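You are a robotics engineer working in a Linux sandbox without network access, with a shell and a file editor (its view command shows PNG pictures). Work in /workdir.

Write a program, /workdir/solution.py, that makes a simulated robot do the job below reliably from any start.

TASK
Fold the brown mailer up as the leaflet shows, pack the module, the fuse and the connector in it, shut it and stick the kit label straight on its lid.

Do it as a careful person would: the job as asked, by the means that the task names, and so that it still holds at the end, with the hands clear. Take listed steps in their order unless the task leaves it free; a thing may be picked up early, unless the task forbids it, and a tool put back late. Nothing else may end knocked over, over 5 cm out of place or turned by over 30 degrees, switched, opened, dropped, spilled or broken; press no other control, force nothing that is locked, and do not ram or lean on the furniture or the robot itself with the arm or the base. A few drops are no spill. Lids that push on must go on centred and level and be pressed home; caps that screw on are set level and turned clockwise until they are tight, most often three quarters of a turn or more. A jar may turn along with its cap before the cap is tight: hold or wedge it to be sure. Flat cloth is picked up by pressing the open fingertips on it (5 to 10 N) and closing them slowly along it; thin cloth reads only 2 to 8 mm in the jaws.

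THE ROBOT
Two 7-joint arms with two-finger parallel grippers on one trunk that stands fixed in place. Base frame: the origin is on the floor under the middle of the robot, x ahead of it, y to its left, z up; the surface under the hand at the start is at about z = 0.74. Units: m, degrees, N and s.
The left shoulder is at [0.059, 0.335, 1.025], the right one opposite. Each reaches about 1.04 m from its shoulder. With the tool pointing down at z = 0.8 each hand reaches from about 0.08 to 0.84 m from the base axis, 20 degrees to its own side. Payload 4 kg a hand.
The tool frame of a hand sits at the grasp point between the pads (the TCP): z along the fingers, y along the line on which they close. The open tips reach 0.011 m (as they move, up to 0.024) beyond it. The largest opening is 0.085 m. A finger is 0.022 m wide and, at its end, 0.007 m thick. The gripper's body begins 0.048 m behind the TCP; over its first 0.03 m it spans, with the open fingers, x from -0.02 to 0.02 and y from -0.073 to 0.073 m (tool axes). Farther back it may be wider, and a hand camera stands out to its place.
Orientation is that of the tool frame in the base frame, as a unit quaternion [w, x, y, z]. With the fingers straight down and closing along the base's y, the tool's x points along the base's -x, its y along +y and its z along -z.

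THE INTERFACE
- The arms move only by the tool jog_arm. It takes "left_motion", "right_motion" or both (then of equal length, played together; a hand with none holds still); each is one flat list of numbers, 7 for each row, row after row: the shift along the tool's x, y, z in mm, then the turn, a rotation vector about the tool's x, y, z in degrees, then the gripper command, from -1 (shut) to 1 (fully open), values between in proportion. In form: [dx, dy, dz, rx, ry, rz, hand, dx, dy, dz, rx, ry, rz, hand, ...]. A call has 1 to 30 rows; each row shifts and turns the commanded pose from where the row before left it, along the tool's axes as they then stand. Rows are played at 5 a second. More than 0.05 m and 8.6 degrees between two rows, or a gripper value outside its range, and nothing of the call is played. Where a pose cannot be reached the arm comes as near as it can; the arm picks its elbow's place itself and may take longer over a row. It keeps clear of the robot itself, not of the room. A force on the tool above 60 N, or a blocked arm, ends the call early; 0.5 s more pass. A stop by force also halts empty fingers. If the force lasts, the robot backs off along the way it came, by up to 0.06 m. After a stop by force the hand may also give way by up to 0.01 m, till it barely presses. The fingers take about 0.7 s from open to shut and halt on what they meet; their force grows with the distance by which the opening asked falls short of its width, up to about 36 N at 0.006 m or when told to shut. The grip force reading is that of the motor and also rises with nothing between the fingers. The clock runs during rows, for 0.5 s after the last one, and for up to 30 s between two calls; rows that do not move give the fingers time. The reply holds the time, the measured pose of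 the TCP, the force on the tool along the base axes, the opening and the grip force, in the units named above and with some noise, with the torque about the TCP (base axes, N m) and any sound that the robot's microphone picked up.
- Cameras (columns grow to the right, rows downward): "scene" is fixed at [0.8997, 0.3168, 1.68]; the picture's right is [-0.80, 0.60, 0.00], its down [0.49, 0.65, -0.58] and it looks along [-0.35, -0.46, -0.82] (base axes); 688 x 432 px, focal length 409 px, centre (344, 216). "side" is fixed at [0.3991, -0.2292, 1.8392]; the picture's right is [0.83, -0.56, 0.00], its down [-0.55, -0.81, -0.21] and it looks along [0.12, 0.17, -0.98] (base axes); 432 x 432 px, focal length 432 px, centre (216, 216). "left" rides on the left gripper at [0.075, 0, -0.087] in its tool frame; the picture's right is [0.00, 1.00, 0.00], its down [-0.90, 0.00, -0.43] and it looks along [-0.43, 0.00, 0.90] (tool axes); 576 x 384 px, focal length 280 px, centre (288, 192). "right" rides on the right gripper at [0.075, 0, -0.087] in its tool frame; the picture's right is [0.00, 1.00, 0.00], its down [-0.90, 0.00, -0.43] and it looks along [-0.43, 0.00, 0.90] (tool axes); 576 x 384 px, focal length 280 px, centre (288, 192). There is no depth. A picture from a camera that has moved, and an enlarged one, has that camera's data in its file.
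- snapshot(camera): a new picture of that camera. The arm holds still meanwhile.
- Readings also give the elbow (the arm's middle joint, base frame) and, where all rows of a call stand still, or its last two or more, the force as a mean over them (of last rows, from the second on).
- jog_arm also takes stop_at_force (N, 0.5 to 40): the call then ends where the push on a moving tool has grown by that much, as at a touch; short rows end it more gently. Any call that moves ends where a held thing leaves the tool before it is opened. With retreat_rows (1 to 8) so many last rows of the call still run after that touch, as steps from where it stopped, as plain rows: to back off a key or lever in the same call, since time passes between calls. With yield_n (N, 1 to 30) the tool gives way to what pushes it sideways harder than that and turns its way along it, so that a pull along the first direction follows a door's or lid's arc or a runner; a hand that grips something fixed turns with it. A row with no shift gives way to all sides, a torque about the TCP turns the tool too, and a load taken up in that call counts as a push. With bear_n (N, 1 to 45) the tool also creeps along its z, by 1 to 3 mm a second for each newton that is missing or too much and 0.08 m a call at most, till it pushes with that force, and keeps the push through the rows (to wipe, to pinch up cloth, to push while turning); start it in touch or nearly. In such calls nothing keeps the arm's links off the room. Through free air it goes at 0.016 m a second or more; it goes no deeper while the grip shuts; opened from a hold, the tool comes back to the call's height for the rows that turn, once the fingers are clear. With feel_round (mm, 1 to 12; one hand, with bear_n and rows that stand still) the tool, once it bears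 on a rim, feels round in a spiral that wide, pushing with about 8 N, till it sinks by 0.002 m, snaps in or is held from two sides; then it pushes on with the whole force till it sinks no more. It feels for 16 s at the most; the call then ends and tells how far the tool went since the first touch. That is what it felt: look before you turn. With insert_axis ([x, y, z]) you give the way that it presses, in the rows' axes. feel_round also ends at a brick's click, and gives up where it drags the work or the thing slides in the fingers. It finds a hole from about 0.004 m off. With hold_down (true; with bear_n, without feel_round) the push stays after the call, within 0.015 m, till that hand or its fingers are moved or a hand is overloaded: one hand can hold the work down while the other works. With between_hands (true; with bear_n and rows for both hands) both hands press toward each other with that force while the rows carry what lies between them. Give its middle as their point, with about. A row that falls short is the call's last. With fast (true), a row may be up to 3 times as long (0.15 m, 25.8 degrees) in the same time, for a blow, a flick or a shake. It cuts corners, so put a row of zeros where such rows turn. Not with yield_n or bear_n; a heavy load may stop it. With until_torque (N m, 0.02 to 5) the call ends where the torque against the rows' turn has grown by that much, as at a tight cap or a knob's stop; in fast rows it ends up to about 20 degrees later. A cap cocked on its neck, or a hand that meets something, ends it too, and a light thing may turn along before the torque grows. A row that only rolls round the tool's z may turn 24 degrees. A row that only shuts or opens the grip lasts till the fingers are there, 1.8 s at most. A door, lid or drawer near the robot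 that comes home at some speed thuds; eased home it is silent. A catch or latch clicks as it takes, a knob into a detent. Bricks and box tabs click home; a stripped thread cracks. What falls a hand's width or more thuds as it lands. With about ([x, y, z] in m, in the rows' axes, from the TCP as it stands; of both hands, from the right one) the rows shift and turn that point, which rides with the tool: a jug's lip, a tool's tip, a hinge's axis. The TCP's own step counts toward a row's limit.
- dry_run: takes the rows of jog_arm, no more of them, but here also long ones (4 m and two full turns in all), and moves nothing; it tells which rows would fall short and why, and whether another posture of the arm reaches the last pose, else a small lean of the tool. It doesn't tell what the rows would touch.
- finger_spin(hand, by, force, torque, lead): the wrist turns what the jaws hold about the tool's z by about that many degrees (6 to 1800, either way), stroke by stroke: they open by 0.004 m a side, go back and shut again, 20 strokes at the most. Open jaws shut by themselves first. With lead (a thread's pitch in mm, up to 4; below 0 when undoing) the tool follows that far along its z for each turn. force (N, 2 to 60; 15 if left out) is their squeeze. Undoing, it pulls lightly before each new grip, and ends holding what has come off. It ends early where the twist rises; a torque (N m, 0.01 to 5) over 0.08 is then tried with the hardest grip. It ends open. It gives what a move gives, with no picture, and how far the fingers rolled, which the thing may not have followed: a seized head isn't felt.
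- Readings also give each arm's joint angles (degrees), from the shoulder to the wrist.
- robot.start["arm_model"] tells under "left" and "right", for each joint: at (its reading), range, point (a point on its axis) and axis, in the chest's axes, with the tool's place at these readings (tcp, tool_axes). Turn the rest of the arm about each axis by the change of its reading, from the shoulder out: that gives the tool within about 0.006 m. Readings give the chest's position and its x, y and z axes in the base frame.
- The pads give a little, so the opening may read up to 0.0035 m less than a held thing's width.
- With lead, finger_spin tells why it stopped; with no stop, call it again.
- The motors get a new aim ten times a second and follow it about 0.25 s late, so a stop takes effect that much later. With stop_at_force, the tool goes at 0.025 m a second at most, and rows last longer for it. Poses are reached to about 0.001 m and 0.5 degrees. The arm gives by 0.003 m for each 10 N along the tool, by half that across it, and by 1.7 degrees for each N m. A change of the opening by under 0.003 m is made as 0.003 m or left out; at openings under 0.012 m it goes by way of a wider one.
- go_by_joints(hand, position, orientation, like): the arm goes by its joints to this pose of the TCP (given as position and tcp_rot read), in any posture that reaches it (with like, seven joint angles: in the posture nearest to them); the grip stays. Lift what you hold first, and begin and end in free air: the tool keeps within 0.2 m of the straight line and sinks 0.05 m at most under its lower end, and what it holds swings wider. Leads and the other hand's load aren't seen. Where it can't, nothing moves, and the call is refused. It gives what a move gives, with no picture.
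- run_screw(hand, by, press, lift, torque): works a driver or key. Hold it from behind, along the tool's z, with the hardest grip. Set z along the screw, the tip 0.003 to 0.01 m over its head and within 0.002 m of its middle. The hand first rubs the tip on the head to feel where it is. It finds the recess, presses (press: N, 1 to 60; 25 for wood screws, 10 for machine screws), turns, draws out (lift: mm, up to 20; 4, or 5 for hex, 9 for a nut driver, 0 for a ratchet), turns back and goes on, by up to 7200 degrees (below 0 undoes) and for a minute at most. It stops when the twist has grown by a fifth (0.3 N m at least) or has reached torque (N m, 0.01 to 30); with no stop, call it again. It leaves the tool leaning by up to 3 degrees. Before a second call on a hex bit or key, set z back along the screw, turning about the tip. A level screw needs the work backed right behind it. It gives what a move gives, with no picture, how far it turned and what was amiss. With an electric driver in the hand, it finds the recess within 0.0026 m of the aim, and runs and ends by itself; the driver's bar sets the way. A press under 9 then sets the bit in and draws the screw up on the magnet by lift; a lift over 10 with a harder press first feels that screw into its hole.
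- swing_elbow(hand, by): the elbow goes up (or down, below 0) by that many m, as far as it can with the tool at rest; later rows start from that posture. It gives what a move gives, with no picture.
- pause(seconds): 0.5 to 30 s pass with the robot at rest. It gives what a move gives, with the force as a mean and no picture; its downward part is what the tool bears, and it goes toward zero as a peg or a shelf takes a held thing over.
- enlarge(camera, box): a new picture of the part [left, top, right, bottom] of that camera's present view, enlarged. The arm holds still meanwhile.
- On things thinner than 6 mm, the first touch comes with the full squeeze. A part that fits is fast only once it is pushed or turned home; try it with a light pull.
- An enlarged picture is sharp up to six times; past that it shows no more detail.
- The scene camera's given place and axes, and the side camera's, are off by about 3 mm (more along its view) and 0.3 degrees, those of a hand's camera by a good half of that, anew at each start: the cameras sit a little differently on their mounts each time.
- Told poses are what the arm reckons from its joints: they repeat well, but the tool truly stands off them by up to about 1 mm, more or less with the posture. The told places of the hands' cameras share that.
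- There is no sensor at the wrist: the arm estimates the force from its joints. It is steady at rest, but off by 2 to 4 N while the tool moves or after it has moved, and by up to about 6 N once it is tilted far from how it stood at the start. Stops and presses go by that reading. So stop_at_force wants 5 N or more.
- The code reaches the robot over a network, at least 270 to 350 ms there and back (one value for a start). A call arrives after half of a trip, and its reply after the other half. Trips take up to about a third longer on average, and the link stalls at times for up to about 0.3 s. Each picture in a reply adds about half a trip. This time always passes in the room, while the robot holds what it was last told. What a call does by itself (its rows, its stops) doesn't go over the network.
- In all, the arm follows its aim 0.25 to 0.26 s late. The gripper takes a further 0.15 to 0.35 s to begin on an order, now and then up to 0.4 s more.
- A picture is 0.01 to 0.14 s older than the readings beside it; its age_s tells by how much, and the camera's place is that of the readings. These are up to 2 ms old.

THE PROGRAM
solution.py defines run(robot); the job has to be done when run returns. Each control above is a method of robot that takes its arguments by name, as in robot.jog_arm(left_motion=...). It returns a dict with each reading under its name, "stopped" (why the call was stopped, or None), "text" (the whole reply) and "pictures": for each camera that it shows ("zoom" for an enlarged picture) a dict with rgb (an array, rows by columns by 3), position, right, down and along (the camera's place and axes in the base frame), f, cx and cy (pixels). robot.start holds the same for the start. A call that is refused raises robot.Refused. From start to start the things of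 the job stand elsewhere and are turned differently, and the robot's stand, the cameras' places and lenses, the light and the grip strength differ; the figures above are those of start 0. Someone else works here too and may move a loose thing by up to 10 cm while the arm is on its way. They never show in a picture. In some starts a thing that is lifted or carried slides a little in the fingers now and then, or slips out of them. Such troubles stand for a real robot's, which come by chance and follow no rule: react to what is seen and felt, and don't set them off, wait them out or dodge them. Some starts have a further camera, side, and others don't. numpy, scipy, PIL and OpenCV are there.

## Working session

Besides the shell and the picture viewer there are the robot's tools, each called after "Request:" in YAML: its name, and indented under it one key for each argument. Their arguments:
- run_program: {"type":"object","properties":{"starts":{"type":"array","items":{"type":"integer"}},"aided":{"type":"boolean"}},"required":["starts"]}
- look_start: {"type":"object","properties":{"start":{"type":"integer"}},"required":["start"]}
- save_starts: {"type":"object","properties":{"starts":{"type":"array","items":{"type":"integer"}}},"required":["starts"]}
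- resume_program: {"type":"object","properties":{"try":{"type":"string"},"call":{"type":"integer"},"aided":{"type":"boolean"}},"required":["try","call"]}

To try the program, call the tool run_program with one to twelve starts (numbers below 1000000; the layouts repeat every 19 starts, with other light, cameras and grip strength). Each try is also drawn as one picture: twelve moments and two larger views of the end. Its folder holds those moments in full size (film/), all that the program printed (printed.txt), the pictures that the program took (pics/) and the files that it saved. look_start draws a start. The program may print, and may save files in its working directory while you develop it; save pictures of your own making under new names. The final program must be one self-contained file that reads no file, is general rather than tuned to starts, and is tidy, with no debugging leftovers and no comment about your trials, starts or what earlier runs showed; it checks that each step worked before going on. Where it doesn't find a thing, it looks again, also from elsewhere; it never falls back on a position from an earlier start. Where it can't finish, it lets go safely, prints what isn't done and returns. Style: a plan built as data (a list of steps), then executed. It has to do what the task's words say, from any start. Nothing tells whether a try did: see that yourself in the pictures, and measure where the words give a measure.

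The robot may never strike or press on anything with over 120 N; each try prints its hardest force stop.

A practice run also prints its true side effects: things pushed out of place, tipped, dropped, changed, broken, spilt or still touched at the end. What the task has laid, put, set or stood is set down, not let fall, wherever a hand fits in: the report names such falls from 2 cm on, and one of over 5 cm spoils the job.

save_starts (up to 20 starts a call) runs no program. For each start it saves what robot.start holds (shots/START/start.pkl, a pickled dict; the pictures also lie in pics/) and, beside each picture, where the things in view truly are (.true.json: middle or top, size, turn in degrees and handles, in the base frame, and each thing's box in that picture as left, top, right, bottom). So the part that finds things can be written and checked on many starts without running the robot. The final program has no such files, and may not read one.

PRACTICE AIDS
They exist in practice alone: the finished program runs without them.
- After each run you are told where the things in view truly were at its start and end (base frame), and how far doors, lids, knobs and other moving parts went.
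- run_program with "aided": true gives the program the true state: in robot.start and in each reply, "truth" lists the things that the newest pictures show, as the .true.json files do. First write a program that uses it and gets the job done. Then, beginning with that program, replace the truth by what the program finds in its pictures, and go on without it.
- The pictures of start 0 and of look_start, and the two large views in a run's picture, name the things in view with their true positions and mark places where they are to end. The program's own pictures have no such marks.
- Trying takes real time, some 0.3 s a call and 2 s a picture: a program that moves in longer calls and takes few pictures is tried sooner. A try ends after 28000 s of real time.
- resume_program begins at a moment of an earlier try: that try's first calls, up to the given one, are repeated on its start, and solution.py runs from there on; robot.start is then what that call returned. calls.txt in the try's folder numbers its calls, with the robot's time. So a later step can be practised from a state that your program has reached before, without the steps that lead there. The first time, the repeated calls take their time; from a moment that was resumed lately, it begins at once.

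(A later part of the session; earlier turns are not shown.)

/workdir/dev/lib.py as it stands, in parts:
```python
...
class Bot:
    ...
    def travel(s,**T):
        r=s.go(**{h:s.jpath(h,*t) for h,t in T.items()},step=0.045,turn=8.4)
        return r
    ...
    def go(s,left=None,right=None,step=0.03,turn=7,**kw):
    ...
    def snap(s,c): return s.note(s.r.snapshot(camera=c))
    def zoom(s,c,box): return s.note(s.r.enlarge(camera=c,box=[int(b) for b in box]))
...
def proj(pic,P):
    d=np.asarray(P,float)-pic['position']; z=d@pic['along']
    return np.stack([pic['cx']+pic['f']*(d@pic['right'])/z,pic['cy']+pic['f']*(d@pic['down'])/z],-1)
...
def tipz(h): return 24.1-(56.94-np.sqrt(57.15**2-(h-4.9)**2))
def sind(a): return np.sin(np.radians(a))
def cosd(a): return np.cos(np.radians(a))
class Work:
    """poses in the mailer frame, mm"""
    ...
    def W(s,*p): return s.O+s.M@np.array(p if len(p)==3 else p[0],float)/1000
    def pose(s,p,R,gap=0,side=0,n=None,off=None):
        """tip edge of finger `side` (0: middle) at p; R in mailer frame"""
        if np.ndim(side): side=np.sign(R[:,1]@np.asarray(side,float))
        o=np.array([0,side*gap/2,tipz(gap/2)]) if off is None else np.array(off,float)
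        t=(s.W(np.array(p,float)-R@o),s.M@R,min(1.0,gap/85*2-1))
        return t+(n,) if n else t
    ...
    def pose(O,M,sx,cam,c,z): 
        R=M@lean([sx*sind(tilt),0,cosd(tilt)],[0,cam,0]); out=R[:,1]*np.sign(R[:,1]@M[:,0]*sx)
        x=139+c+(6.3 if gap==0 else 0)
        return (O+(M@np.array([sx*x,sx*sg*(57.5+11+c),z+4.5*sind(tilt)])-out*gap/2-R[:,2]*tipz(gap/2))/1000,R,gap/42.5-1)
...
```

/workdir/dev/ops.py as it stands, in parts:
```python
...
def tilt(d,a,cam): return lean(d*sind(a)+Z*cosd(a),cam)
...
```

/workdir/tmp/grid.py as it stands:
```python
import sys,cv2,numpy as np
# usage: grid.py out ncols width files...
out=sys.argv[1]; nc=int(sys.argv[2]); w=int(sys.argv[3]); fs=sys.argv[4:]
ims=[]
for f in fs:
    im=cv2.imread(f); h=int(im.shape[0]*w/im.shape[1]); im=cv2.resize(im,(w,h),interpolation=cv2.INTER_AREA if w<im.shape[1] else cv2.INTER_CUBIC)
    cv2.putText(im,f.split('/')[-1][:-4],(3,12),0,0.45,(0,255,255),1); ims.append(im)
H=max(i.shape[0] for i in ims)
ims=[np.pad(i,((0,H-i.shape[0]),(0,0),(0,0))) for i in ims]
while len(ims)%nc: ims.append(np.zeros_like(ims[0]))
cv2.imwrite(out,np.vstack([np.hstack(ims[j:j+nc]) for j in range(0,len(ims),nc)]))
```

```bash
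cd /workdir; tail -12 runs/063_start12/calls.txt | tr '\n' ';'; cat > solution.py <<'EOF'
import sys; sys.path.insert(0,'/workdir/dev')
from ops import *
def see(b,c,P,half=0.07):
    pic=b.snap(c)['pictures'][c]; u,v=proj(pic,P); H,W=pic['rgb'].shape[:2]; k=half*pic['f']/((np.asarray(P)-pic['position'])@pic['along'])
    r=b.zoom(c,[max(0,u-k*W/H),max(0,v-k),min(W,u+k*W/H),min(H,v+k)]); print(b.truth['kit label'],b.last['right_force'],b.last['right_finger_gap'],b.last['right_finger_force'])
def run(robot):
    b=Bot(robot); b.snap('side')
    see(b,'scene',[0.70,-0.1,0.8],0.1)
    t=b.truth['kit label']; c=np.array(t['centre']); a=np.array([cosd(t['yaw']),sind(t['yaw']),0]); n=np.cross(Z,a)
    R=tilt(a,75,n); p=c+a*0.022-n*0.024
    G=lambda off,gap,k=None:(p+np.array(off)/1000-R[:,2]*tipz(gap/2)/1000,R,gap/42.5-1)+((k,) if k else ())
    b.travel(right=G(a*60+Z*150,24)); b.go(right=[G(a*50,24)]); b.snap('right'); print(b.last['right_joint angles'])
    b.go(right=[G(0*a,24,4)]); b.snap('right')
    b.go(right=[G(0*a,0,6)]); b.snap('right'); see(b,'side',c)
    b.go(right=[G(Z*5-n*2,0,4)]); b.snap('right'); see(b,'side',c)
    b.go(right=[G(Z*15-n*5,0,4)]); b.snap('right'); see(b,'side',c)
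    b.go(right=[G(Z*60-n*10,0,6)]); b.snap('right'); see(b,'side',c+[0,0,0.05]); see(b,'scene',c+[0,0,0.05])
EOF
```

```text
380 776.8 s jog_arm;381 781.1 s jog_arm;382 781.4 s snapshot;383 781.9 s snapshot;384 786.6 s jog_arm;385 787.0 s snapshot;386 794.1 s jog_arm;387 797.5 s jog_arm;388 797.8 s snapshot;389 798.3 s enlarge;390 798.8 s snapshot;391 799.4 s snapshot;
```

Request:
resume_program:
  try: "063_start12"
  call: 381
  aided: true

```text
start 12: the program crashed; ended at 783 s after 3 calls; force stops 0; side effects: none; picture: runs/064_start12/film.png
truly, at the start (base frame, m): brown mailer middle [0.342, 0.019, 0.741], turned -81.0 degrees; module middle [0.39, 0.364, 0.749], turned -174.0 degrees; brown mailer inside top [0.346, 0.02, 0.743], turned -81.0 degrees; fuse middle [0.551, 0.325, 0.75], turned 159.0 degrees; connector middle [0.47, 0.302, 0.751], turned -73.0 degrees; kit label middle [0.293, -0.362, 0.815], turned -51.0 degrees; brown mailer right outer wall middle [0.361, -0.099, 0.741], turned to -0.0 degrees (shut 90.0, open 0.0); brown mailer right back ear middle [0.443, -0.078, 0.741], turned to 0.0 degrees (shut 90.0, open 0.0); brown mailer back wall middle [0.427, 0.033, 0.741], turned to -0.0 degrees (shut 90.0, open 0.0); brown mailer right wall top middle [0.366, -0.131, 0.741], turned to 0.0 degrees (shut 90.0, open 0.0); brown mailer right front ear middle [0.277, -0.105, 0.741], turned to -0.0 degrees (shut 90.0, open 0.0); brown mailer front wall middle [0.258, 0.006, 0.741], turned to 0.0 degrees (shut 90.0, open 0.0); brown mailer right inner wall middle [0.371, -0.162, 0.741], turned to 0.0 degrees (shut 90.0, open 0.0); masking tape middle [0.797, 0.385, 0.752], turned -82.0 degrees; brown mailer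 right lid wing middle [0.526, -0.053, 0.741], turned to 0.0 degrees (shut 90.0, open 0.0); brown mailer lid middle [0.509, 0.046, 0.741], turned to -0.0 degrees (shut 90.0, open 0.0)
truly, at the end (base frame, m): brown mailer middle [0.43, 0.006, 0.741], turned 91.0 degrees; kit label middle [0.293, -0.362, 0.815], turned -51.0 degrees; brown mailer left wall top middle [0.432, -0.082, 0.799], turned to 93.3 degrees (shut 90.0, open 0.0); brown mailer left lid wing middle [0.432, -0.073, 0.776], turned to 91.7 degrees (shut 90.0, open 0.0); brown mailer left outer wall middle [0.432, -0.085, 0.771], turned to 89.5 degrees (shut 90.0, open 0.0); brown mailer left inner wall middle [0.432, -0.078, 0.771], turned to 86.0 degrees (shut 90.0, open 0.0); brown mailer lid middle [0.43, 0.006, 0.797], turned to 91.3 degrees (shut 90.0, open 0.0); brown mailer back wall middle [0.375, 0.005, 0.771], turned to 91.1 degrees (shut 90.0, open 0.0); brown mailer front wall middle [0.487, 0.007, 0.77], turned to 89.3 degrees (shut 90.0, open 0.0); brown mailer tuck flap middle [0.484, 0.007, 0.769], turned to 88.3 degrees (shut 90.0, open 0.0); brown mailer right wall top middle [0.429, 0.094, 0.799], turned to 93.5 degrees (shut 90.0, open 0.0); brown mailer right outer wall middle [0.429, 0.097, 0.771], turned to 89.5 degrees (shut 90.0, open 0.0); brown mailer right lid wing middle [0.428, 0.085, 0.776], turned to 91.6 degrees (shut 90.0, open 0.0); brown mailer right inner wall middle [0.429, 0.09, 0.771], turned to 85.7 degrees (shut 90.0, open 0.0); brown mailer right front ear middle [0.461, 0.094, 0.769], turned to 89.5 degrees (shut 90.0, open 0.0); label feeder middle [0.331, -0.332, 0.777], turned -51.0 degrees
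truly, parts that move: brown mailer right outer wall turns from 90 (shut) to 0 (open) degrees: -0 at the start, -0 to 89.5 on the way, 89.5 at the end; brown mailer right back ear turns from 90 (shut) to 0 (open) degrees: 0 at the start, 0 to 0 on the way, 0 at the end; brown mailer back wall turns from 90 (shut) to 0 (open) degrees: -0 at the start, -0 to 91.1 on the way, 91.1 at the end; brown mailer right wall top turns from 90 (shut) to 0 (open) degrees: 0 at the start, 0 to 93.5 on the way, 93.5 at the end; brown mailer right front ear turns from 90 (shut) to 0 (open) degrees: -0 at the start, -0 to 89.5 on the way, 89.5 at the end; brown mailer front wall turns from 90 (shut) to 0 (open) degrees: 0 at the start, 0 to 89.3 on the way, 89.3 at the end; brown mailer right inner wall turns from 90 (shut) to 0 (open) degrees: 0 at the start, 0 to 85.7 on the way, 85.7 at the end; brown mailer right lid wing turns from 90 (shut) to 0 (open) degrees: 0 at the start, 0 to 91.6 on the way, 91.6 at the end
{'name': 'kit label', 'centre': [0.293, -0.362, 0.815], 'size': [0.09, 0.07, 0.0], 'yaw': -51.0, 'tilt': 0, 'foot_top_z': [0.815, 0.816]} [2.9, -2.4, -0.1] 0.0851 0.1
Traceback (most recent call last):
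  File "solution.py", line 12, in run
    b.travel(right=G(a*60+Z*150,24)); b.go(right=[G(a*50,24)]); b.snap('right'); print(b.last['right_joint angles'])
    ~~~~~~~~^^^^^^^^^^^^^^^^^^^^^^^^
  File "/workdir/dev/lib.py", line 38, in travel
    r=s.go(**{h:s.jpath(h,*t) for h,t in T.items()},step=0.045,turn=8.4)
                ~~~~~~~^^^^^^
  File "/workdir/dev/lib.py", line 34, in jpath
    if q1 is None: raise RuntimeError(f'no posture {h} {p}')
                   ^^^^^^^^^^^^^^^^^^^^^^^^^^^^^^^^^^^^^^^^^
RuntimeError: no posture right [ 0.3405 -0.4587  0.9712]
```

```bash
cd /workdir; d=$(ls -d runs/* | tail -1); python tmp/grid.py tmp/a.png 4 480 $(ls $d/pics/*zoom.png $d/pics/*right.png | sort | tail -12)
```

```text
ls: cannot access 'runs/064_start12/pics/*right.png': No such file or directory
```

View /workdir/tmp/a.png

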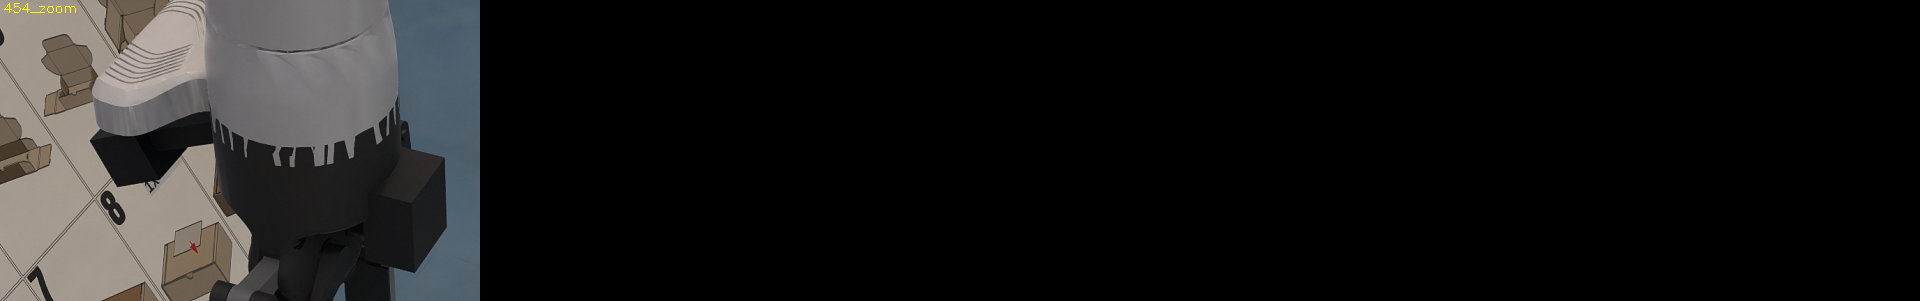

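```bash
cd /workdir; python - <<'EOF'
s=open('solution.py').read()
s=s.replace("    see(b,'scene',[0.70,-0.1,0.8],0.1)\n","")
s=s.replace("b.travel(right=G(a*60+Z*150,24)); b.go(right=[G(a*50,24)]);","b.travel(right=(p+a*0.08+Z*0.12,tilt(a,35,n),-0.4)); b.go(right=[(p+a*0.08+Z*0.03,tilt(a,55,n),-0.4),G(a*50,24)]);")
open('solution.py','w').write(s)
EOF
```

```text
(no output)
```

Request:
resume_program:
  try: "063_start12"
  call: 381
  aided: true

```text
start 12: the program ran to its end; ended at 807 s after 24 calls; force stops 0; side effects: bx label is still touched; picture: runs/065_start12/film.png
truly, at the start (base frame, m): brown mailer middle [0.342, 0.019, 0.741], turned -81.0 degrees; module middle [0.39, 0.364, 0.749], turned -174.0 degrees; brown mailer inside top [0.346, 0.02, 0.743], turned -81.0 degrees; fuse middle [0.551, 0.325, 0.75], turned 159.0 degrees; connector middle [0.47, 0.302, 0.751], turned -73.0 degrees; kit label middle [0.293, -0.362, 0.815], turned -51.0 degrees; brown mailer right outer wall middle [0.361, -0.099, 0.741], turned to -0.0 degrees (shut 90.0, open 0.0); brown mailer right back ear middle [0.443, -0.078, 0.741], turned to 0.0 degrees (shut 90.0, open 0.0); brown mailer back wall middle [0.427, 0.033, 0.741], turned to -0.0 degrees (shut 90.0, open 0.0); brown mailer right wall top middle [0.366, -0.131, 0.741], turned to 0.0 degrees (shut 90.0, open 0.0); brown mailer right front ear middle [0.277, -0.105, 0.741], turned to -0.0 degrees (shut 90.0, open 0.0); brown mailer front wall middle [0.258, 0.006, 0.741], turned to 0.0 degrees (shut 90.0, open 0.0); brown mailer right inner wall middle [0.371, -0.162, 0.741], turned to 0.0 degrees (shut 90.0, open 0.0); masking tape middle [0.797, 0.385, 0.752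], turned -82.0 degrees; brown mailer right lid wing middle [0.526, -0.053, 0.741], turned to 0.0 degrees (shut 90.0, open 0.0); brown mailer lid middle [0.509, 0.046, 0.741], turned to -0.0 degrees (shut 90.0, open 0.0)
truly, at the end (base frame, m): brown mailer middle [0.43, 0.006, 0.741], turned 91.0 degrees; kit label middle [0.286, -0.371, 0.86], turned -50.0 degrees; label feeder middle [0.331, -0.332, 0.777], turned -51.0 degrees; green plug middle [0.306, -0.638, 0.746], turned -90.0 degrees; green plug middle [0.306, -0.682, 0.746], turned -90.0 degrees; green lead middle [0.449, -0.66, 0.743]; brown mailer right wall top middle [0.429, 0.094, 0.799], turned to 93.5 degrees (shut 90.0, open 0.0); brown mailer right outer wall middle [0.429, 0.097, 0.771], turned to 89.5 degrees (shut 90.0, open 0.0); brown mailer right lid wing middle [0.428, 0.085, 0.776], turned to 91.6 degrees (shut 90.0, open 0.0); brown mailer right inner wall middle [0.429, 0.09, 0.771], turned to 85.7 degrees (shut 90.0, open 0.0); brown mailer right front ear middle [0.461, 0.094, 0.769], turned to 89.5 degrees (shut 90.0, open 0.0); brown mailer left wall top middle [0.432, -0.082, 0.799], turned to 93.3 degrees (shut 90.0, open 0.0); brown mailer left outer wall middle [0.432, -0.085, 0.771], turned to 89.5 degrees (shut 90.0, open 0.0); brown mailer left inner wall middle [0.432, -0.078, 0.771], turned to 86.0 degrees (shut 90.0, open 0.0); brown mailer left lid wing middle [0.432, -0.073, 0.776], turned to 91.7 degrees (shut 90.0, open 0.0); brown mailer lid middle [0.43, 0.006, 0.797], turned to 91.3 degrees (shut 90.0, open 0.0)
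truly, parts that move: brown mailer right outer wall turns from 90 (shut) to 0 (open) degrees: -0 at the start, -0 to 89.5 on the way, 89.5 at the end; brown mailer right back ear turns from 90 (shut) to 0 (open) degrees: 0 at the start, 0 to 0 on the way, 0 at the end; brown mailer back wall turns from 90 (shut) to 0 (open) degrees: -0 at the start, -0 to 91.1 on the way, 91.1 at the end; brown mailer right wall top turns from 90 (shut) to 0 (open) degrees: 0 at the start, 0 to 93.5 on the way, 93.5 at the end; brown mailer right front ear turns from 90 (shut) to 0 (open) degrees: -0 at the start, -0 to 89.5 on the way, 89.5 at the end; brown mailer front wall turns from 90 (shut) to 0 (open) degrees: 0 at the start, 0 to 89.3 on the way, 89.3 at the end; brown mailer right inner wall turns from 90 (shut) to 0 (open) degrees: 0 at the start, 0 to 85.7 on the way, 85.7 at the end; brown mailer right lid wing turns from 90 (shut) to 0 (open) degrees: 0 at the start, 0 to 91.6 on the way, 91.6 at the end
[-27.6, 72.7, 19.3, 73.2, -22.8, 113.8, 94.7]
{'name': 'kit label', 'centre': [0.293, -0.361, 0.819], 'size': [0.09, 0.07, 0.0], 'yaw': -51.0, 'tilt': 0, 'foot_top_z': [0.815, 0.823]} [3.2, -1.4, 6.4] 0.0004 14.7
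{'name': 'kit label', 'centre': [0.291, -0.363, 0.82], 'size': [0.09, 0.07, 0.0], 'yaw': -51.0, 'tilt': 5, 'foot_top_z': [0.815, 0.826]} [2.9, -1.0, 0.7] 0.0004 14.9
{'name': 'kit label', 'centre': [0.29, -0.365, 0.825], 'size': [0.09, 0.07, 0.0], 'yaw': -51.0, 'tilt': 13, 'foot_top_z': [0.815, 0.836]} [3.2, -1.3, 0.7] 0.0004 14.8
{'name': 'kit label', 'centre': [0.286, -0.371, 0.86], 'size': [0.09, 0.07, 0.0], 'yaw': -50.0, 'tilt': 25, 'foot_top_z': [0.84, 0.881]} [3.7, -2.0, 2.0] 0.0004 14.6
{'name': 'kit label', 'centre': [0.286, -0.371, 0.86], 'size': [0.09, 0.07, 0.0], 'yaw': -50.0, 'tilt': 25, 'foot_top_z': [0.84, 0.881]} [3.7, -2.0, 2.0] 0.0004 14.6
```

```bash
cd /workdir; d=$(ls -d runs/* | tail -1); python tmp/grid.py tmp/a.png 4 480 $(ls $d/pics/*zoom.png $d/pics/*right.png | sort | tail -12)
```

```text
(no output)
```

View /workdir/tmp/a.png

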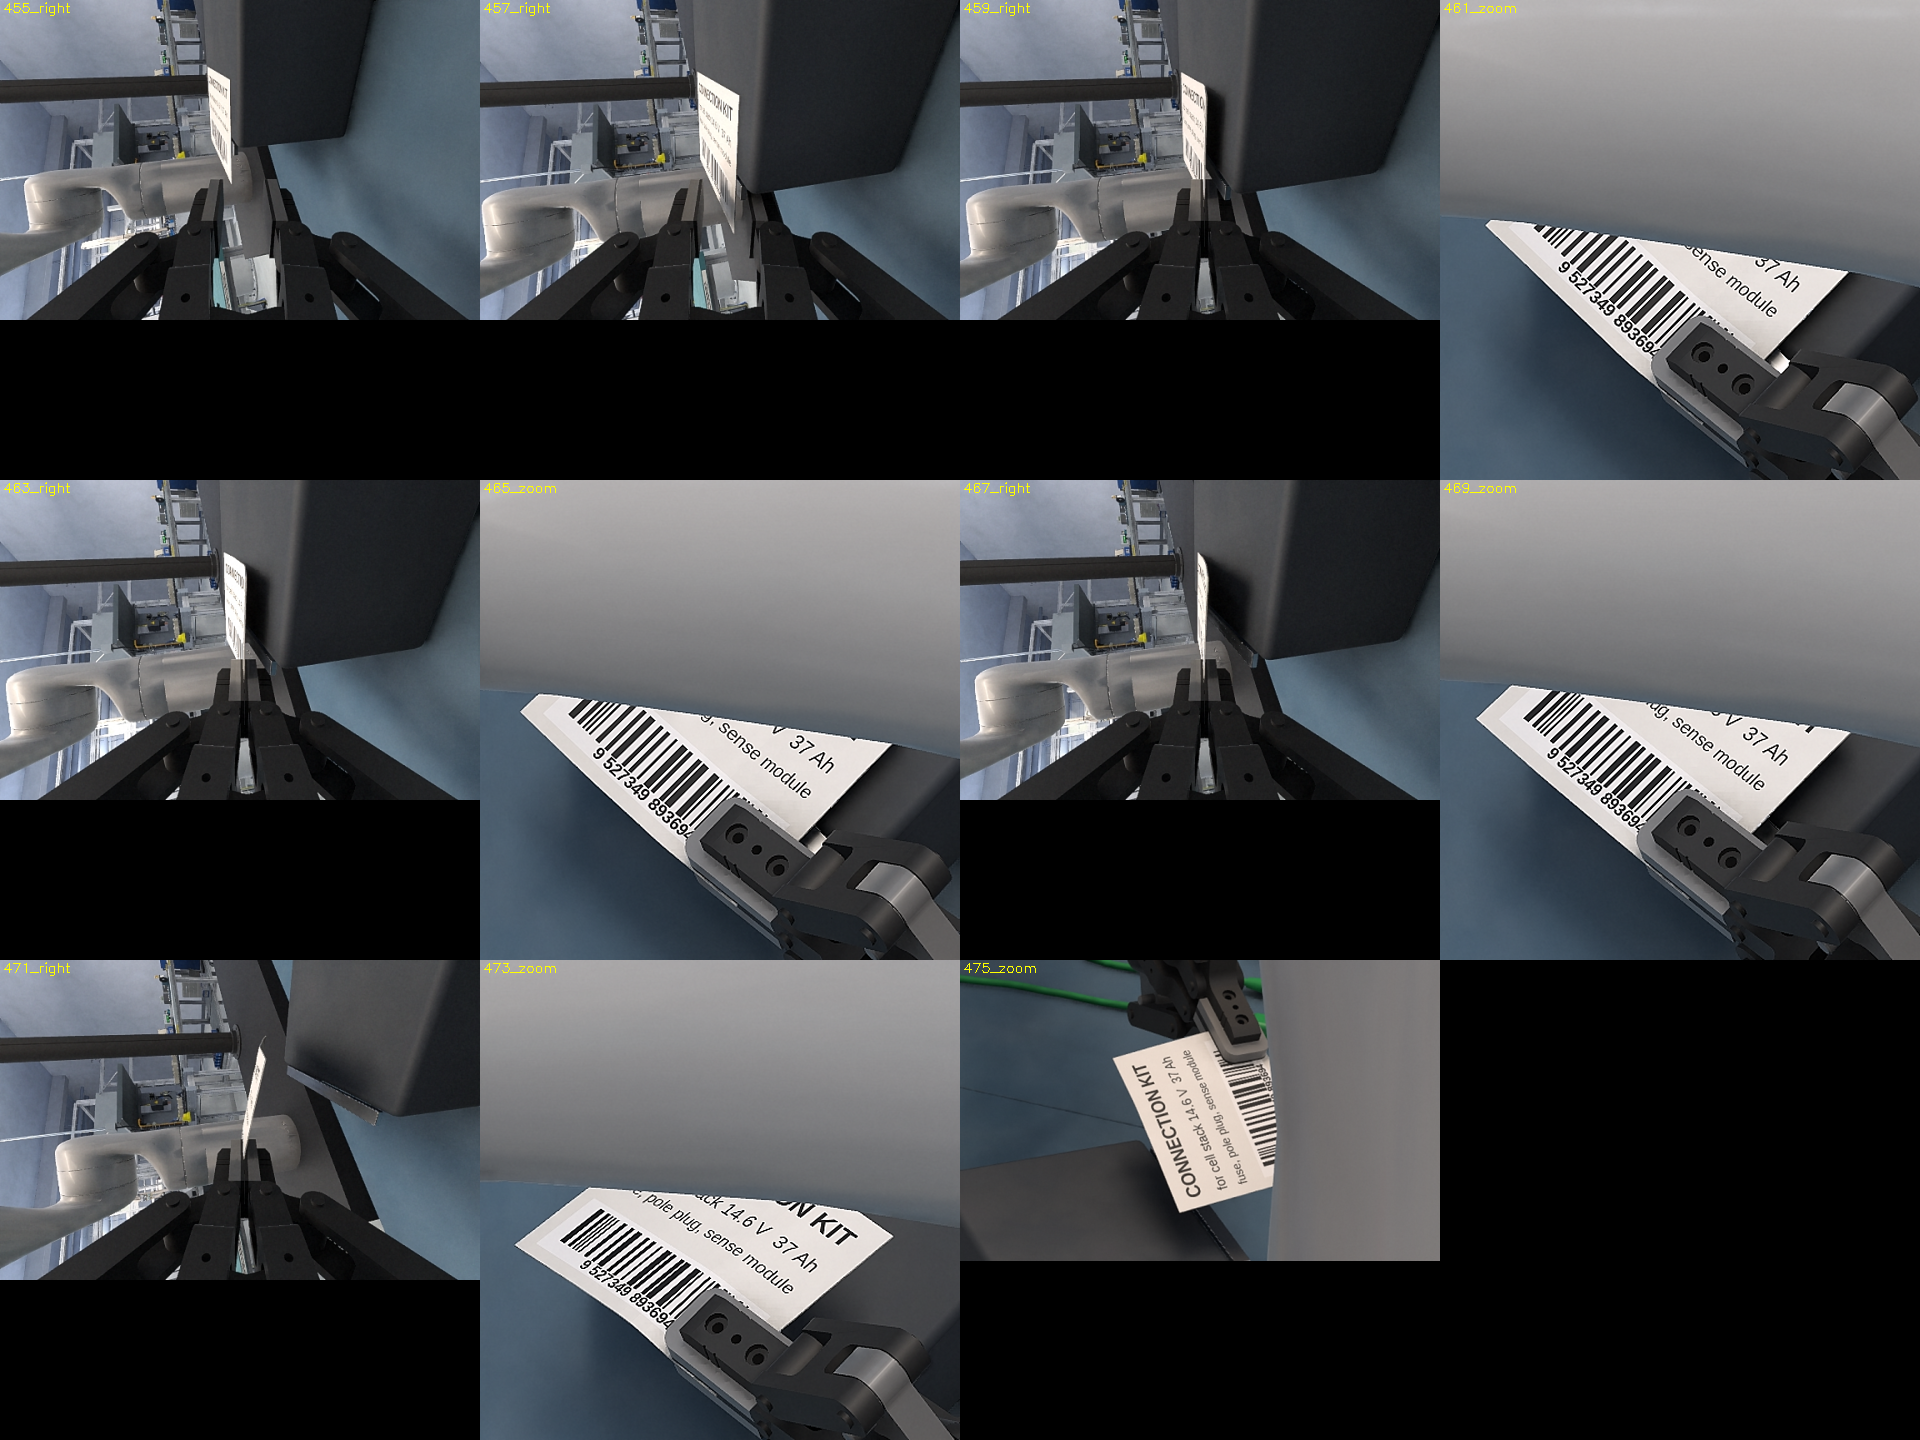

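```bash
cd /workdir; tail -2 runs/065_start12/calls.txt | tr '\n' ';'; cat > solution.py <<'EOF'
import sys; sys.path.insert(0,'/workdir/dev')
from ops import *
def see(b,c,P,half=0.07):
    pic=b.snap(c)['pictures'][c]; u,v=proj(pic,P); H,W=pic['rgb'].shape[:2]; k=half*pic['f']/((np.asarray(P)-pic['position'])@pic['along'])
    r=b.zoom(c,[max(0,u-k*W/H),max(0,v-k),min(W,u+k*W/H),min(H,v+k)]); t=b.truth['kit label']; print(t['centre'],t['yaw'],t['tilt'],t['foot_top_z'],b.last['right_force'],b.last['left_force'],b.last['right_finger_gap'])
def run(robot):
    b=Bot(robot); w=Work(b); c=w.W(0,0,60)
    G=lambda x,z,lam=65,gap=0,n=None,y=0:w.pose([x,25.6+y,59+z],tilt(-X,lam,-Y),gap,Z*-1,n)
    b.go(right=[G(-15,90)]); see(b,'scene',c)
    b.travel(left=w.pose([22,0,190],tilt(X,20,X),0)); b.snap('left')
    b.go(right=[G(-14,40,n=4)]); see(b,'scene',c)
    b.go(right=[G(-18,25,n=3),G(-21,11,n=3)]); see(b,'scene',c); b.snap('left'); b.snap('right')
    T=lambda x,y,z,n=None:w.pose([x,y,59+z],tilt(X,20,X),0,n=n)
    b.go(left=[T(22,0,15),T(22,0,-4,4)]); see(b,'scene',c)
    b.go(right=[G(-21,11,gap=14,n=5)]); b.snap('right')
    b.go(right=[G(-35,11,gap=14,n=4)]); b.snap('right')
    b.go(right=[G(-60,11,gap=14,n=4)]); b.snap('right'); see(b,'scene',c)
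    b.go(right=[G(-150,60,gap=14,n=4)]); b.go(left=[T(22,0,15,3),T(22,0,100)]); b.snap('left'); see(b,'scene',c)
EOF
```

```text
404 806.2 s snapshot;405 806.7 s enlarge;
```

Request:
resume_program:
  try: "065_start12"
  call: 404
  aided: true

```text
start 12: the program ran to its end; ended at 839 s after 29 calls; force stops 0; side effects: none; picture: runs/066_start12/film.png
truly, at the start (base frame, m): brown mailer middle [0.342, 0.019, 0.741], turned -81.0 degrees; module middle [0.39, 0.364, 0.749], turned -174.0 degrees; brown mailer inside top [0.346, 0.02, 0.743], turned -81.0 degrees; fuse middle [0.551, 0.325, 0.75], turned 159.0 degrees; connector middle [0.47, 0.302, 0.751], turned -73.0 degrees; kit label middle [0.293, -0.362, 0.815], turned -51.0 degrees; brown mailer right outer wall middle [0.361, -0.099, 0.741], turned to -0.0 degrees (shut 90.0, open 0.0); brown mailer right back ear middle [0.443, -0.078, 0.741], turned to 0.0 degrees (shut 90.0, open 0.0); brown mailer back wall middle [0.427, 0.033, 0.741], turned to -0.0 degrees (shut 90.0, open 0.0); brown mailer right wall top middle [0.366, -0.131, 0.741], turned to 0.0 degrees (shut 90.0, open 0.0); brown mailer right front ear middle [0.277, -0.105, 0.741], turned to -0.0 degrees (shut 90.0, open 0.0); brown mailer front wall middle [0.258, 0.006, 0.741], turned to 0.0 degrees (shut 90.0, open 0.0); brown mailer right inner wall middle [0.371, -0.162, 0.741], turned to 0.0 degrees (shut 90.0, open 0.0); masking tape middle [0.797, 0.385, 0.752], turned -82.0 degrees; brown mailer right lid wing middle [0.526, -0.053, 0.741], turned to 0.0 degrees (shut 90.0, open 0.0); brown mailer lid middle [0.509, 0.046, 0.741], turned to -0.0 degrees (shut 90.0, open 0.0)
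truly, at the end (base frame, m): kit label middle [0.428, 0.007, 0.8], turned -90.0 degrees; brown mailer left wall top middle [0.432, -0.082, 0.799], turned to 93.3 degrees (shut 90.0, open 0.0); brown mailer lid middle [0.43, 0.006, 0.797], turned to 91.2 degrees (shut 90.0, open 0.0); brown mailer left outer wall middle [0.432, -0.085, 0.771], turned to 89.5 degrees (shut 90.0, open 0.0); brown mailer right wall top middle [0.429, 0.093, 0.799], turned to 93.5 degrees (shut 90.0, open 0.0); brown mailer left lid wing middle [0.432, -0.073, 0.776], turned to 91.7 degrees (shut 90.0, open 0.0); brown mailer left inner wall middle [0.432, -0.078, 0.771], turned to 86.0 degrees (shut 90.0, open 0.0); brown mailer right lid wing middle [0.429, 0.084, 0.776], turned to 91.6 degrees (shut 90.0, open 0.0); brown mailer right inner wall middle [0.429, 0.089, 0.771], turned to 85.8 degrees (shut 90.0, open 0.0); brown mailer right outer wall middle [0.429, 0.097, 0.771], turned to 89.5 degrees (shut 90.0, open 0.0); brown mailer back wall middle [0.375, 0.004, 0.771], turned to 91.2 degrees (shut 90.0, open 0.0); brown mailer tuck flap middle [0.484, 0.007, 0.769], turned to 88.3 degrees (shut 90.0, open 0.0); brown mailer front wall middle [0.487, 0.007, 0.77], turned to 89.2 degrees (shut 90.0, open 0.0); label feeder middle [0.331, -0.332, 0.777], turned -51.0 degrees; leaflet middle [0.744, 0.001, 0.873], turned -90.0 degrees
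truly, parts that move: brown mailer right outer wall turns from 90 (shut) to 0 (open) degrees: -0 at the start, -0 to 89.5 on the way, 89.5 at the end; brown mailer right back ear turns from 90 (shut) to 0 (open) degrees: 0 at the start, 0 to 0 on the way, 0 at the end; brown mailer back wall turns from 90 (shut) to 0 (open) degrees: -0 at the start, -0 to 91.2 on the way, 91.2 at the end; brown mailer right wall top turns from 90 (shut) to 0 (open) degrees: 0 at the start, 0 to 93.5 on the way, 93.5 at the end; brown mailer right front ear turns from 90 (shut) to 0 (open) degrees: -0 at the start, -0 to 89.5 on the way, 89.5 at the end; brown mailer front wall turns from 90 (shut) to 0 (open) degrees: 0 at the start, 0 to 89.3 on the way, 89.2 at the end; brown mailer right inner wall turns from 90 (shut) to 0 (open) degrees: 0 at the start, 0 to 85.8 on the way, 85.8 at the end; brown mailer right lid wing turns from 90 (shut) to 0 (open) degrees: 0 at the start, 0 to 91.6 on the way, 91.6 at the end
[0.427, 0.01, 0.871] -87.0 34 [0.844, 0.898] [2.7, -2.4, 0.6] [-0.5, -0.1, 2.3] 0.0004
[0.427, 0.011, 0.823] -88.0 32 [0.797, 0.848] [3.1, -2.8, 0.8] [-0.3, 0.1, 2.3] 0.0004
[0.428, 0.009, 0.81] -90.0 13 [0.797, 0.822] [1.5, -1.5, 8.0] [-0.2, 0.3, 2.3] 0.0004
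[0.428, 0.009, 0.809] -89.0 18 [0.797, 0.822] [1.8, -1.5, 8.9] [-3.3, 2.4, 17.6] 0.0004
[0.428, 0.007, 0.802] -90.0 7 [0.797, 0.806] [1.5, -2.3, -0.8] [-3.4, 2.3, 18.0] 0.0141
[0.428, 0.007, 0.8] -90.0 2 [0.797, 0.802] [2.2, -1.1, 0.0] [-0.1, 0.0, 1.5] 0.0141
```

```bash
cd /workdir; d=$(ls -d runs/* | tail -1); python tmp/grid.py tmp/a.png 4 480 $(ls $d/pics/*zoom.png $d/pics/*right.png $d/pics/*left.png | sort | tail -13)
```

```text
(no output)
```

View /workdir/tmp/a.png

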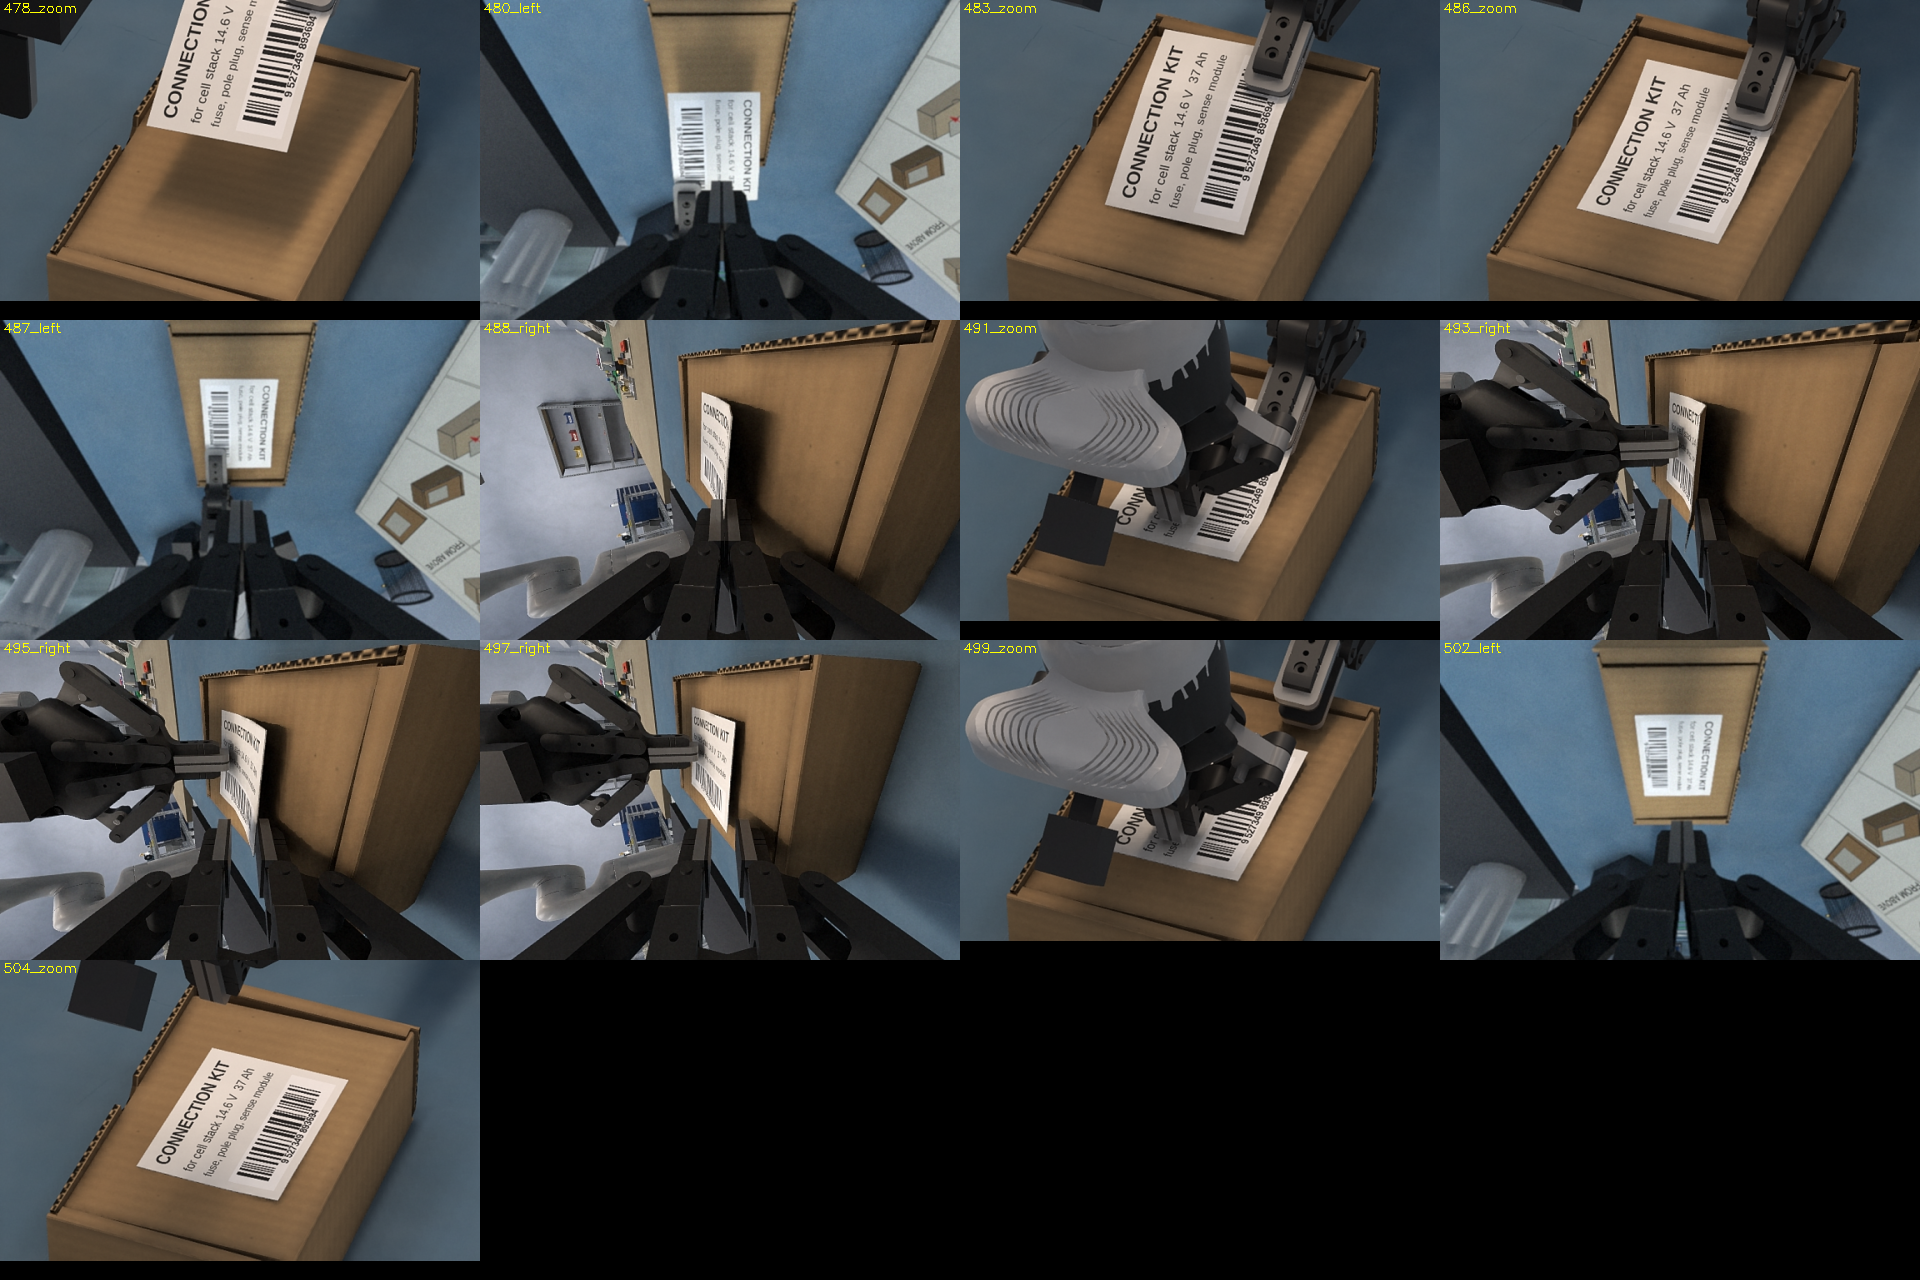

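```bash
cd /workdir; for d in runs/05[6-9]* runs/06*; do echo $d $(stat -c %y $d/solution.py | cut -c12-19) $(stat -c %y $d/film.png | cut -c12-19) $(wc -l < $d/calls.txt); done; nproc; free -g; cat runs/051_start12/solution.py runs/053_start12/solution.py runs/055_start12/solution.py runs/057_start12/solution.py
```

```text
runs/056_start12 08:03:19 00:00:00 255
runs/057_start12 08:09:16 00:00:00 257
runs/058_start12 08:17:30 00:00:00 322
runs/059_start12 08:24:28 00:00:00 337
runs/060_start12 08:32:36 00:00:00 360
runs/061_start12 08:38:05 00:00:00 362
runs/062_start12 08:41:48 00:00:00 379
runs/063_start12 08:43:55 00:00:00 391
runs/064_start12 08:47:31 00:00:00 384
runs/065_start12 08:48:26 00:00:00 405
runs/066_start12 08:50:08 00:00:00 433
2
               total        used        free      shared  buff/cache   available
Mem:               3           0           3           0           0           3
Swap:              0           0           0
import sys; sys.path.insert(0,'/workdir/dev')
from ops import *
def run(robot):
    b=Bot(robot)
    w=Work(b); P=w.pose
    hold(b,w,'left',(0,-32),-Y,50,-X,40,high=120); w.sync()
    keys=[((0,10,0),22,38),((8,20,2),22,45),((30,27,2),22,20),((50,27,2),22,5),((104,27,2),22,0)]
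    K,seg,G=fork(b,w,'right',Y,0*X,56.5,[58,109.7,50.1],(5,28,9),[4,4],keys,-X,high=120)
    k=K[-1].copy(); k[:2]=55,10
    b.go(right=seg(K[-1],k)); 
    b.go(right=[up(b.cmd['right']+(None,),60)]); w.look('free')
    S=lambda a,out=0,n=None:wall_tip(w,Y,0*X,a,np.interp(a,[90,130],[45,32]),Y,out=out,n=n)
    o=lambda t,dy,dz=0:(t[0]+w.M@np.array([0,dy,dz])/1000,)+t[1:]
    b.go(right=[G(230,260,0)])
    b.travel(right=o(S(50),120,150)); b.go(right=[o(S(50),100),o(S(50),10)]); w.look('under')
    for a0,a1 in((50,90),(90,120),(120,141)):
        b.go(right=[S(a) for a in np.linspace(a0,a1,8)]); w.look(a1)
    b.go(right=[S(a) for a in np.linspace(141,154,5)]); w.look(154); settle(b,'right',S(154)); w.look('settled')
    robot.pause(seconds=6); w.look('held'); b.snap('scene')
    b.go(right=[S(a) for a in np.linspace(154,80,12)]+[o(S(80),60)]); w.look('free'); w.sync()
    b.go(right=[o(S(80),120,100),o(S(80),120,260)]); withdraw(b,'left',50,120)
    hold(b,w,'right',(-55,13),-X,40,-Y,50); w.sync()
    keys=[((15,),12,38),((45,),12,20),((90,),12,5),((110,),12,15),((137,),12,35)]
    K,seg,G=fork(b,w,'left',-Y,-25*X,56.5,[57.1],(42,),[14,14,12,7],keys,-X,wait=(3,0.5),stops=(0.5,),lat2=28*X,high=150)
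    def S(a,n=None):
        x,z=56.5+45*cosd(a)+1.5*sind(a),1.5+45*sind(a)-1.5*cosd(a); return G(x,z,35,n)
    b.go(left=[S(a) for a in np.linspace(137,154,5)]); w.look(154); settle(b,'left',S(154)); w.look('settled')
    robot.pause(seconds=6); w.look('held'); b.snap('scene')
    b.go(left=[S(a) for a in np.linspace(154,137,4)]+seg(K[4],K[3])+seg(K[3],np.array([75,12,10]))); 
    b.go(left=[up(b.cmd['left']+(None,),200)]); w.look('free')
    withdraw(b,'right',50,230); w.look('holder out')
import sys; sys.path.insert(0,'/workdir/dev')
from ops import *
def run(robot):
    b=Bot(robot)
    w=Work(b); P=w.pose
    hold(b,w,'right',(60,13),X,30,-Y,50); w.sync()
    keys=[((15,),12,38),((45,),12,20),((90,),12,5),((110,),12,15),((137,),12,35)]
    K,seg,G=fork(b,w,'left',-Y,25*X,56.5,[57.1],(42,),[14,14,12,7],keys,-X,wait=(3,0.5),stops=(0.5,),lat2=-28*X,high=150)
    def S(a,n=None):
        x,z=56.5+45*cosd(a)+1.5*sind(a),1.5+45*sind(a)-1.5*cosd(a); return G(x,z,35,n)
    b.go(left=[S(a) for a in np.linspace(137,152,5)]); w.look(152); settle(b,'left',S(152)); w.look('settled')
    robot.pause(seconds=6); w.look('held')
    b.go(left=[S(a) for a in np.linspace(152,137,4)]+seg(K[4],K[3])+seg(K[3],np.array([75,12,10]))); 
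    b.go(left=[up(b.cmd['left']+(None,),200)]); w.look('free')
    withdraw(b,'right',50,200); w.look('holder out'); w.sync()
    b.travel(left=(np.array([0.45,0.35,1.0]),DOWN@Rz(0),-1))
    H=pinch(b,w,'right',-55,89,-X,90,0)
    O,M=w.O,w.M; y0=np.degrees(np.arctan2(M[1,0],M[0,0])); d=(90-y0+180)%360-180; way=[]
    for t in np.linspace(0,1,max(5,int(abs(d)/5)))[1:]:
        w.O,w.M=O+(np.r_[0.43,0.0,0.74]-O)*t,Rz(y0+d*t); way.append(H(0.5))
    b.go(right=way+[H(-10,n=3)]); w.look('turned'); w.sync()
    ear3(b,w,'left',1,1,88,az=20); ear3(b,w,'left',1,-1,90,first=False)
    H2=pinch(b,w,'left',55,90,X,90,10)
    b.go(right=[H(0,n=2),H(0,30,5),H(120,30)]); w.look('swapped'); w.sync()
    ear3(b,w,'right',-1,1,88,az=20); ear3(b,w,'right',-1,-1,90,first=False)
    side_op(b,w,'right','left',H2,-1)
    roll_op(b,w,'right',-1)
import sys; sys.path.insert(0,'/workdir/dev')
from ops import *
def run(robot):
    b=Bot(robot)
    w=Work(b); P=w.pose; w.look('start'); h='right'; sx=-1; lat=-6
    d=sx*X; S=straddle(w,d,lat*Y,-Y)
    K=np.array([(90,95,45,28,18),(90,95,45,48,10),(90,92,62,48,3),(90,85,80,47,0)],float)
    for k0,k1 in zip(K,K[1:]):
        b.go(**{h:[S(k[:3],k[3],k[4],n=2) for k in np.linspace(k0,k1,4)[1:]]}); w.look(k1.tolist()); snd(b,h)
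    b.go(**{h:[S((90,82,98),46,0,0,n=1)[:2]+(7/42.5-1,1)]}) if 0 else None
    b.go(**{h:[w.pose([sx*87.4,lat,13],tilt(X,0,-Y),6,n=6)]}); snd(b,h); w.look('pinch'); b.snap(h)
    for i in range(2):
        b.go(**{h:[up(b.cmd[h]+(None,),-4)+(2,)]}); snd(b,h); w.look(i)
    b.go(**{h:[w.pose([sx*87.4,lat,13],tilt(X,0,-Y),30,n=5),w.pose([sx*87.4,lat,130],tilt(X,0,-Y),30)]}); snd(b,h); w.look('free'); b.snap(h)
import sys; sys.path.insert(0,'/workdir/dev')
from ops import *
def run(robot):
    b=Bot(robot)
    w=Work(b); P=w.pose; w.look('start')
    seat(b,w,'left',1)
    press_top(b,w,'left',1)
    b.go(right=[up(b.cmd['right']+(None,),9)+(2,),up(b.cmd['right']+(30/42.5-1,),9)+(5,),up(b.cmd['right']+(30/42.5-1,),220)],left=[up(b.cmd['left']+(None,),100)]); w.look('done'); b.snap('left'); b.snap('scene')
```

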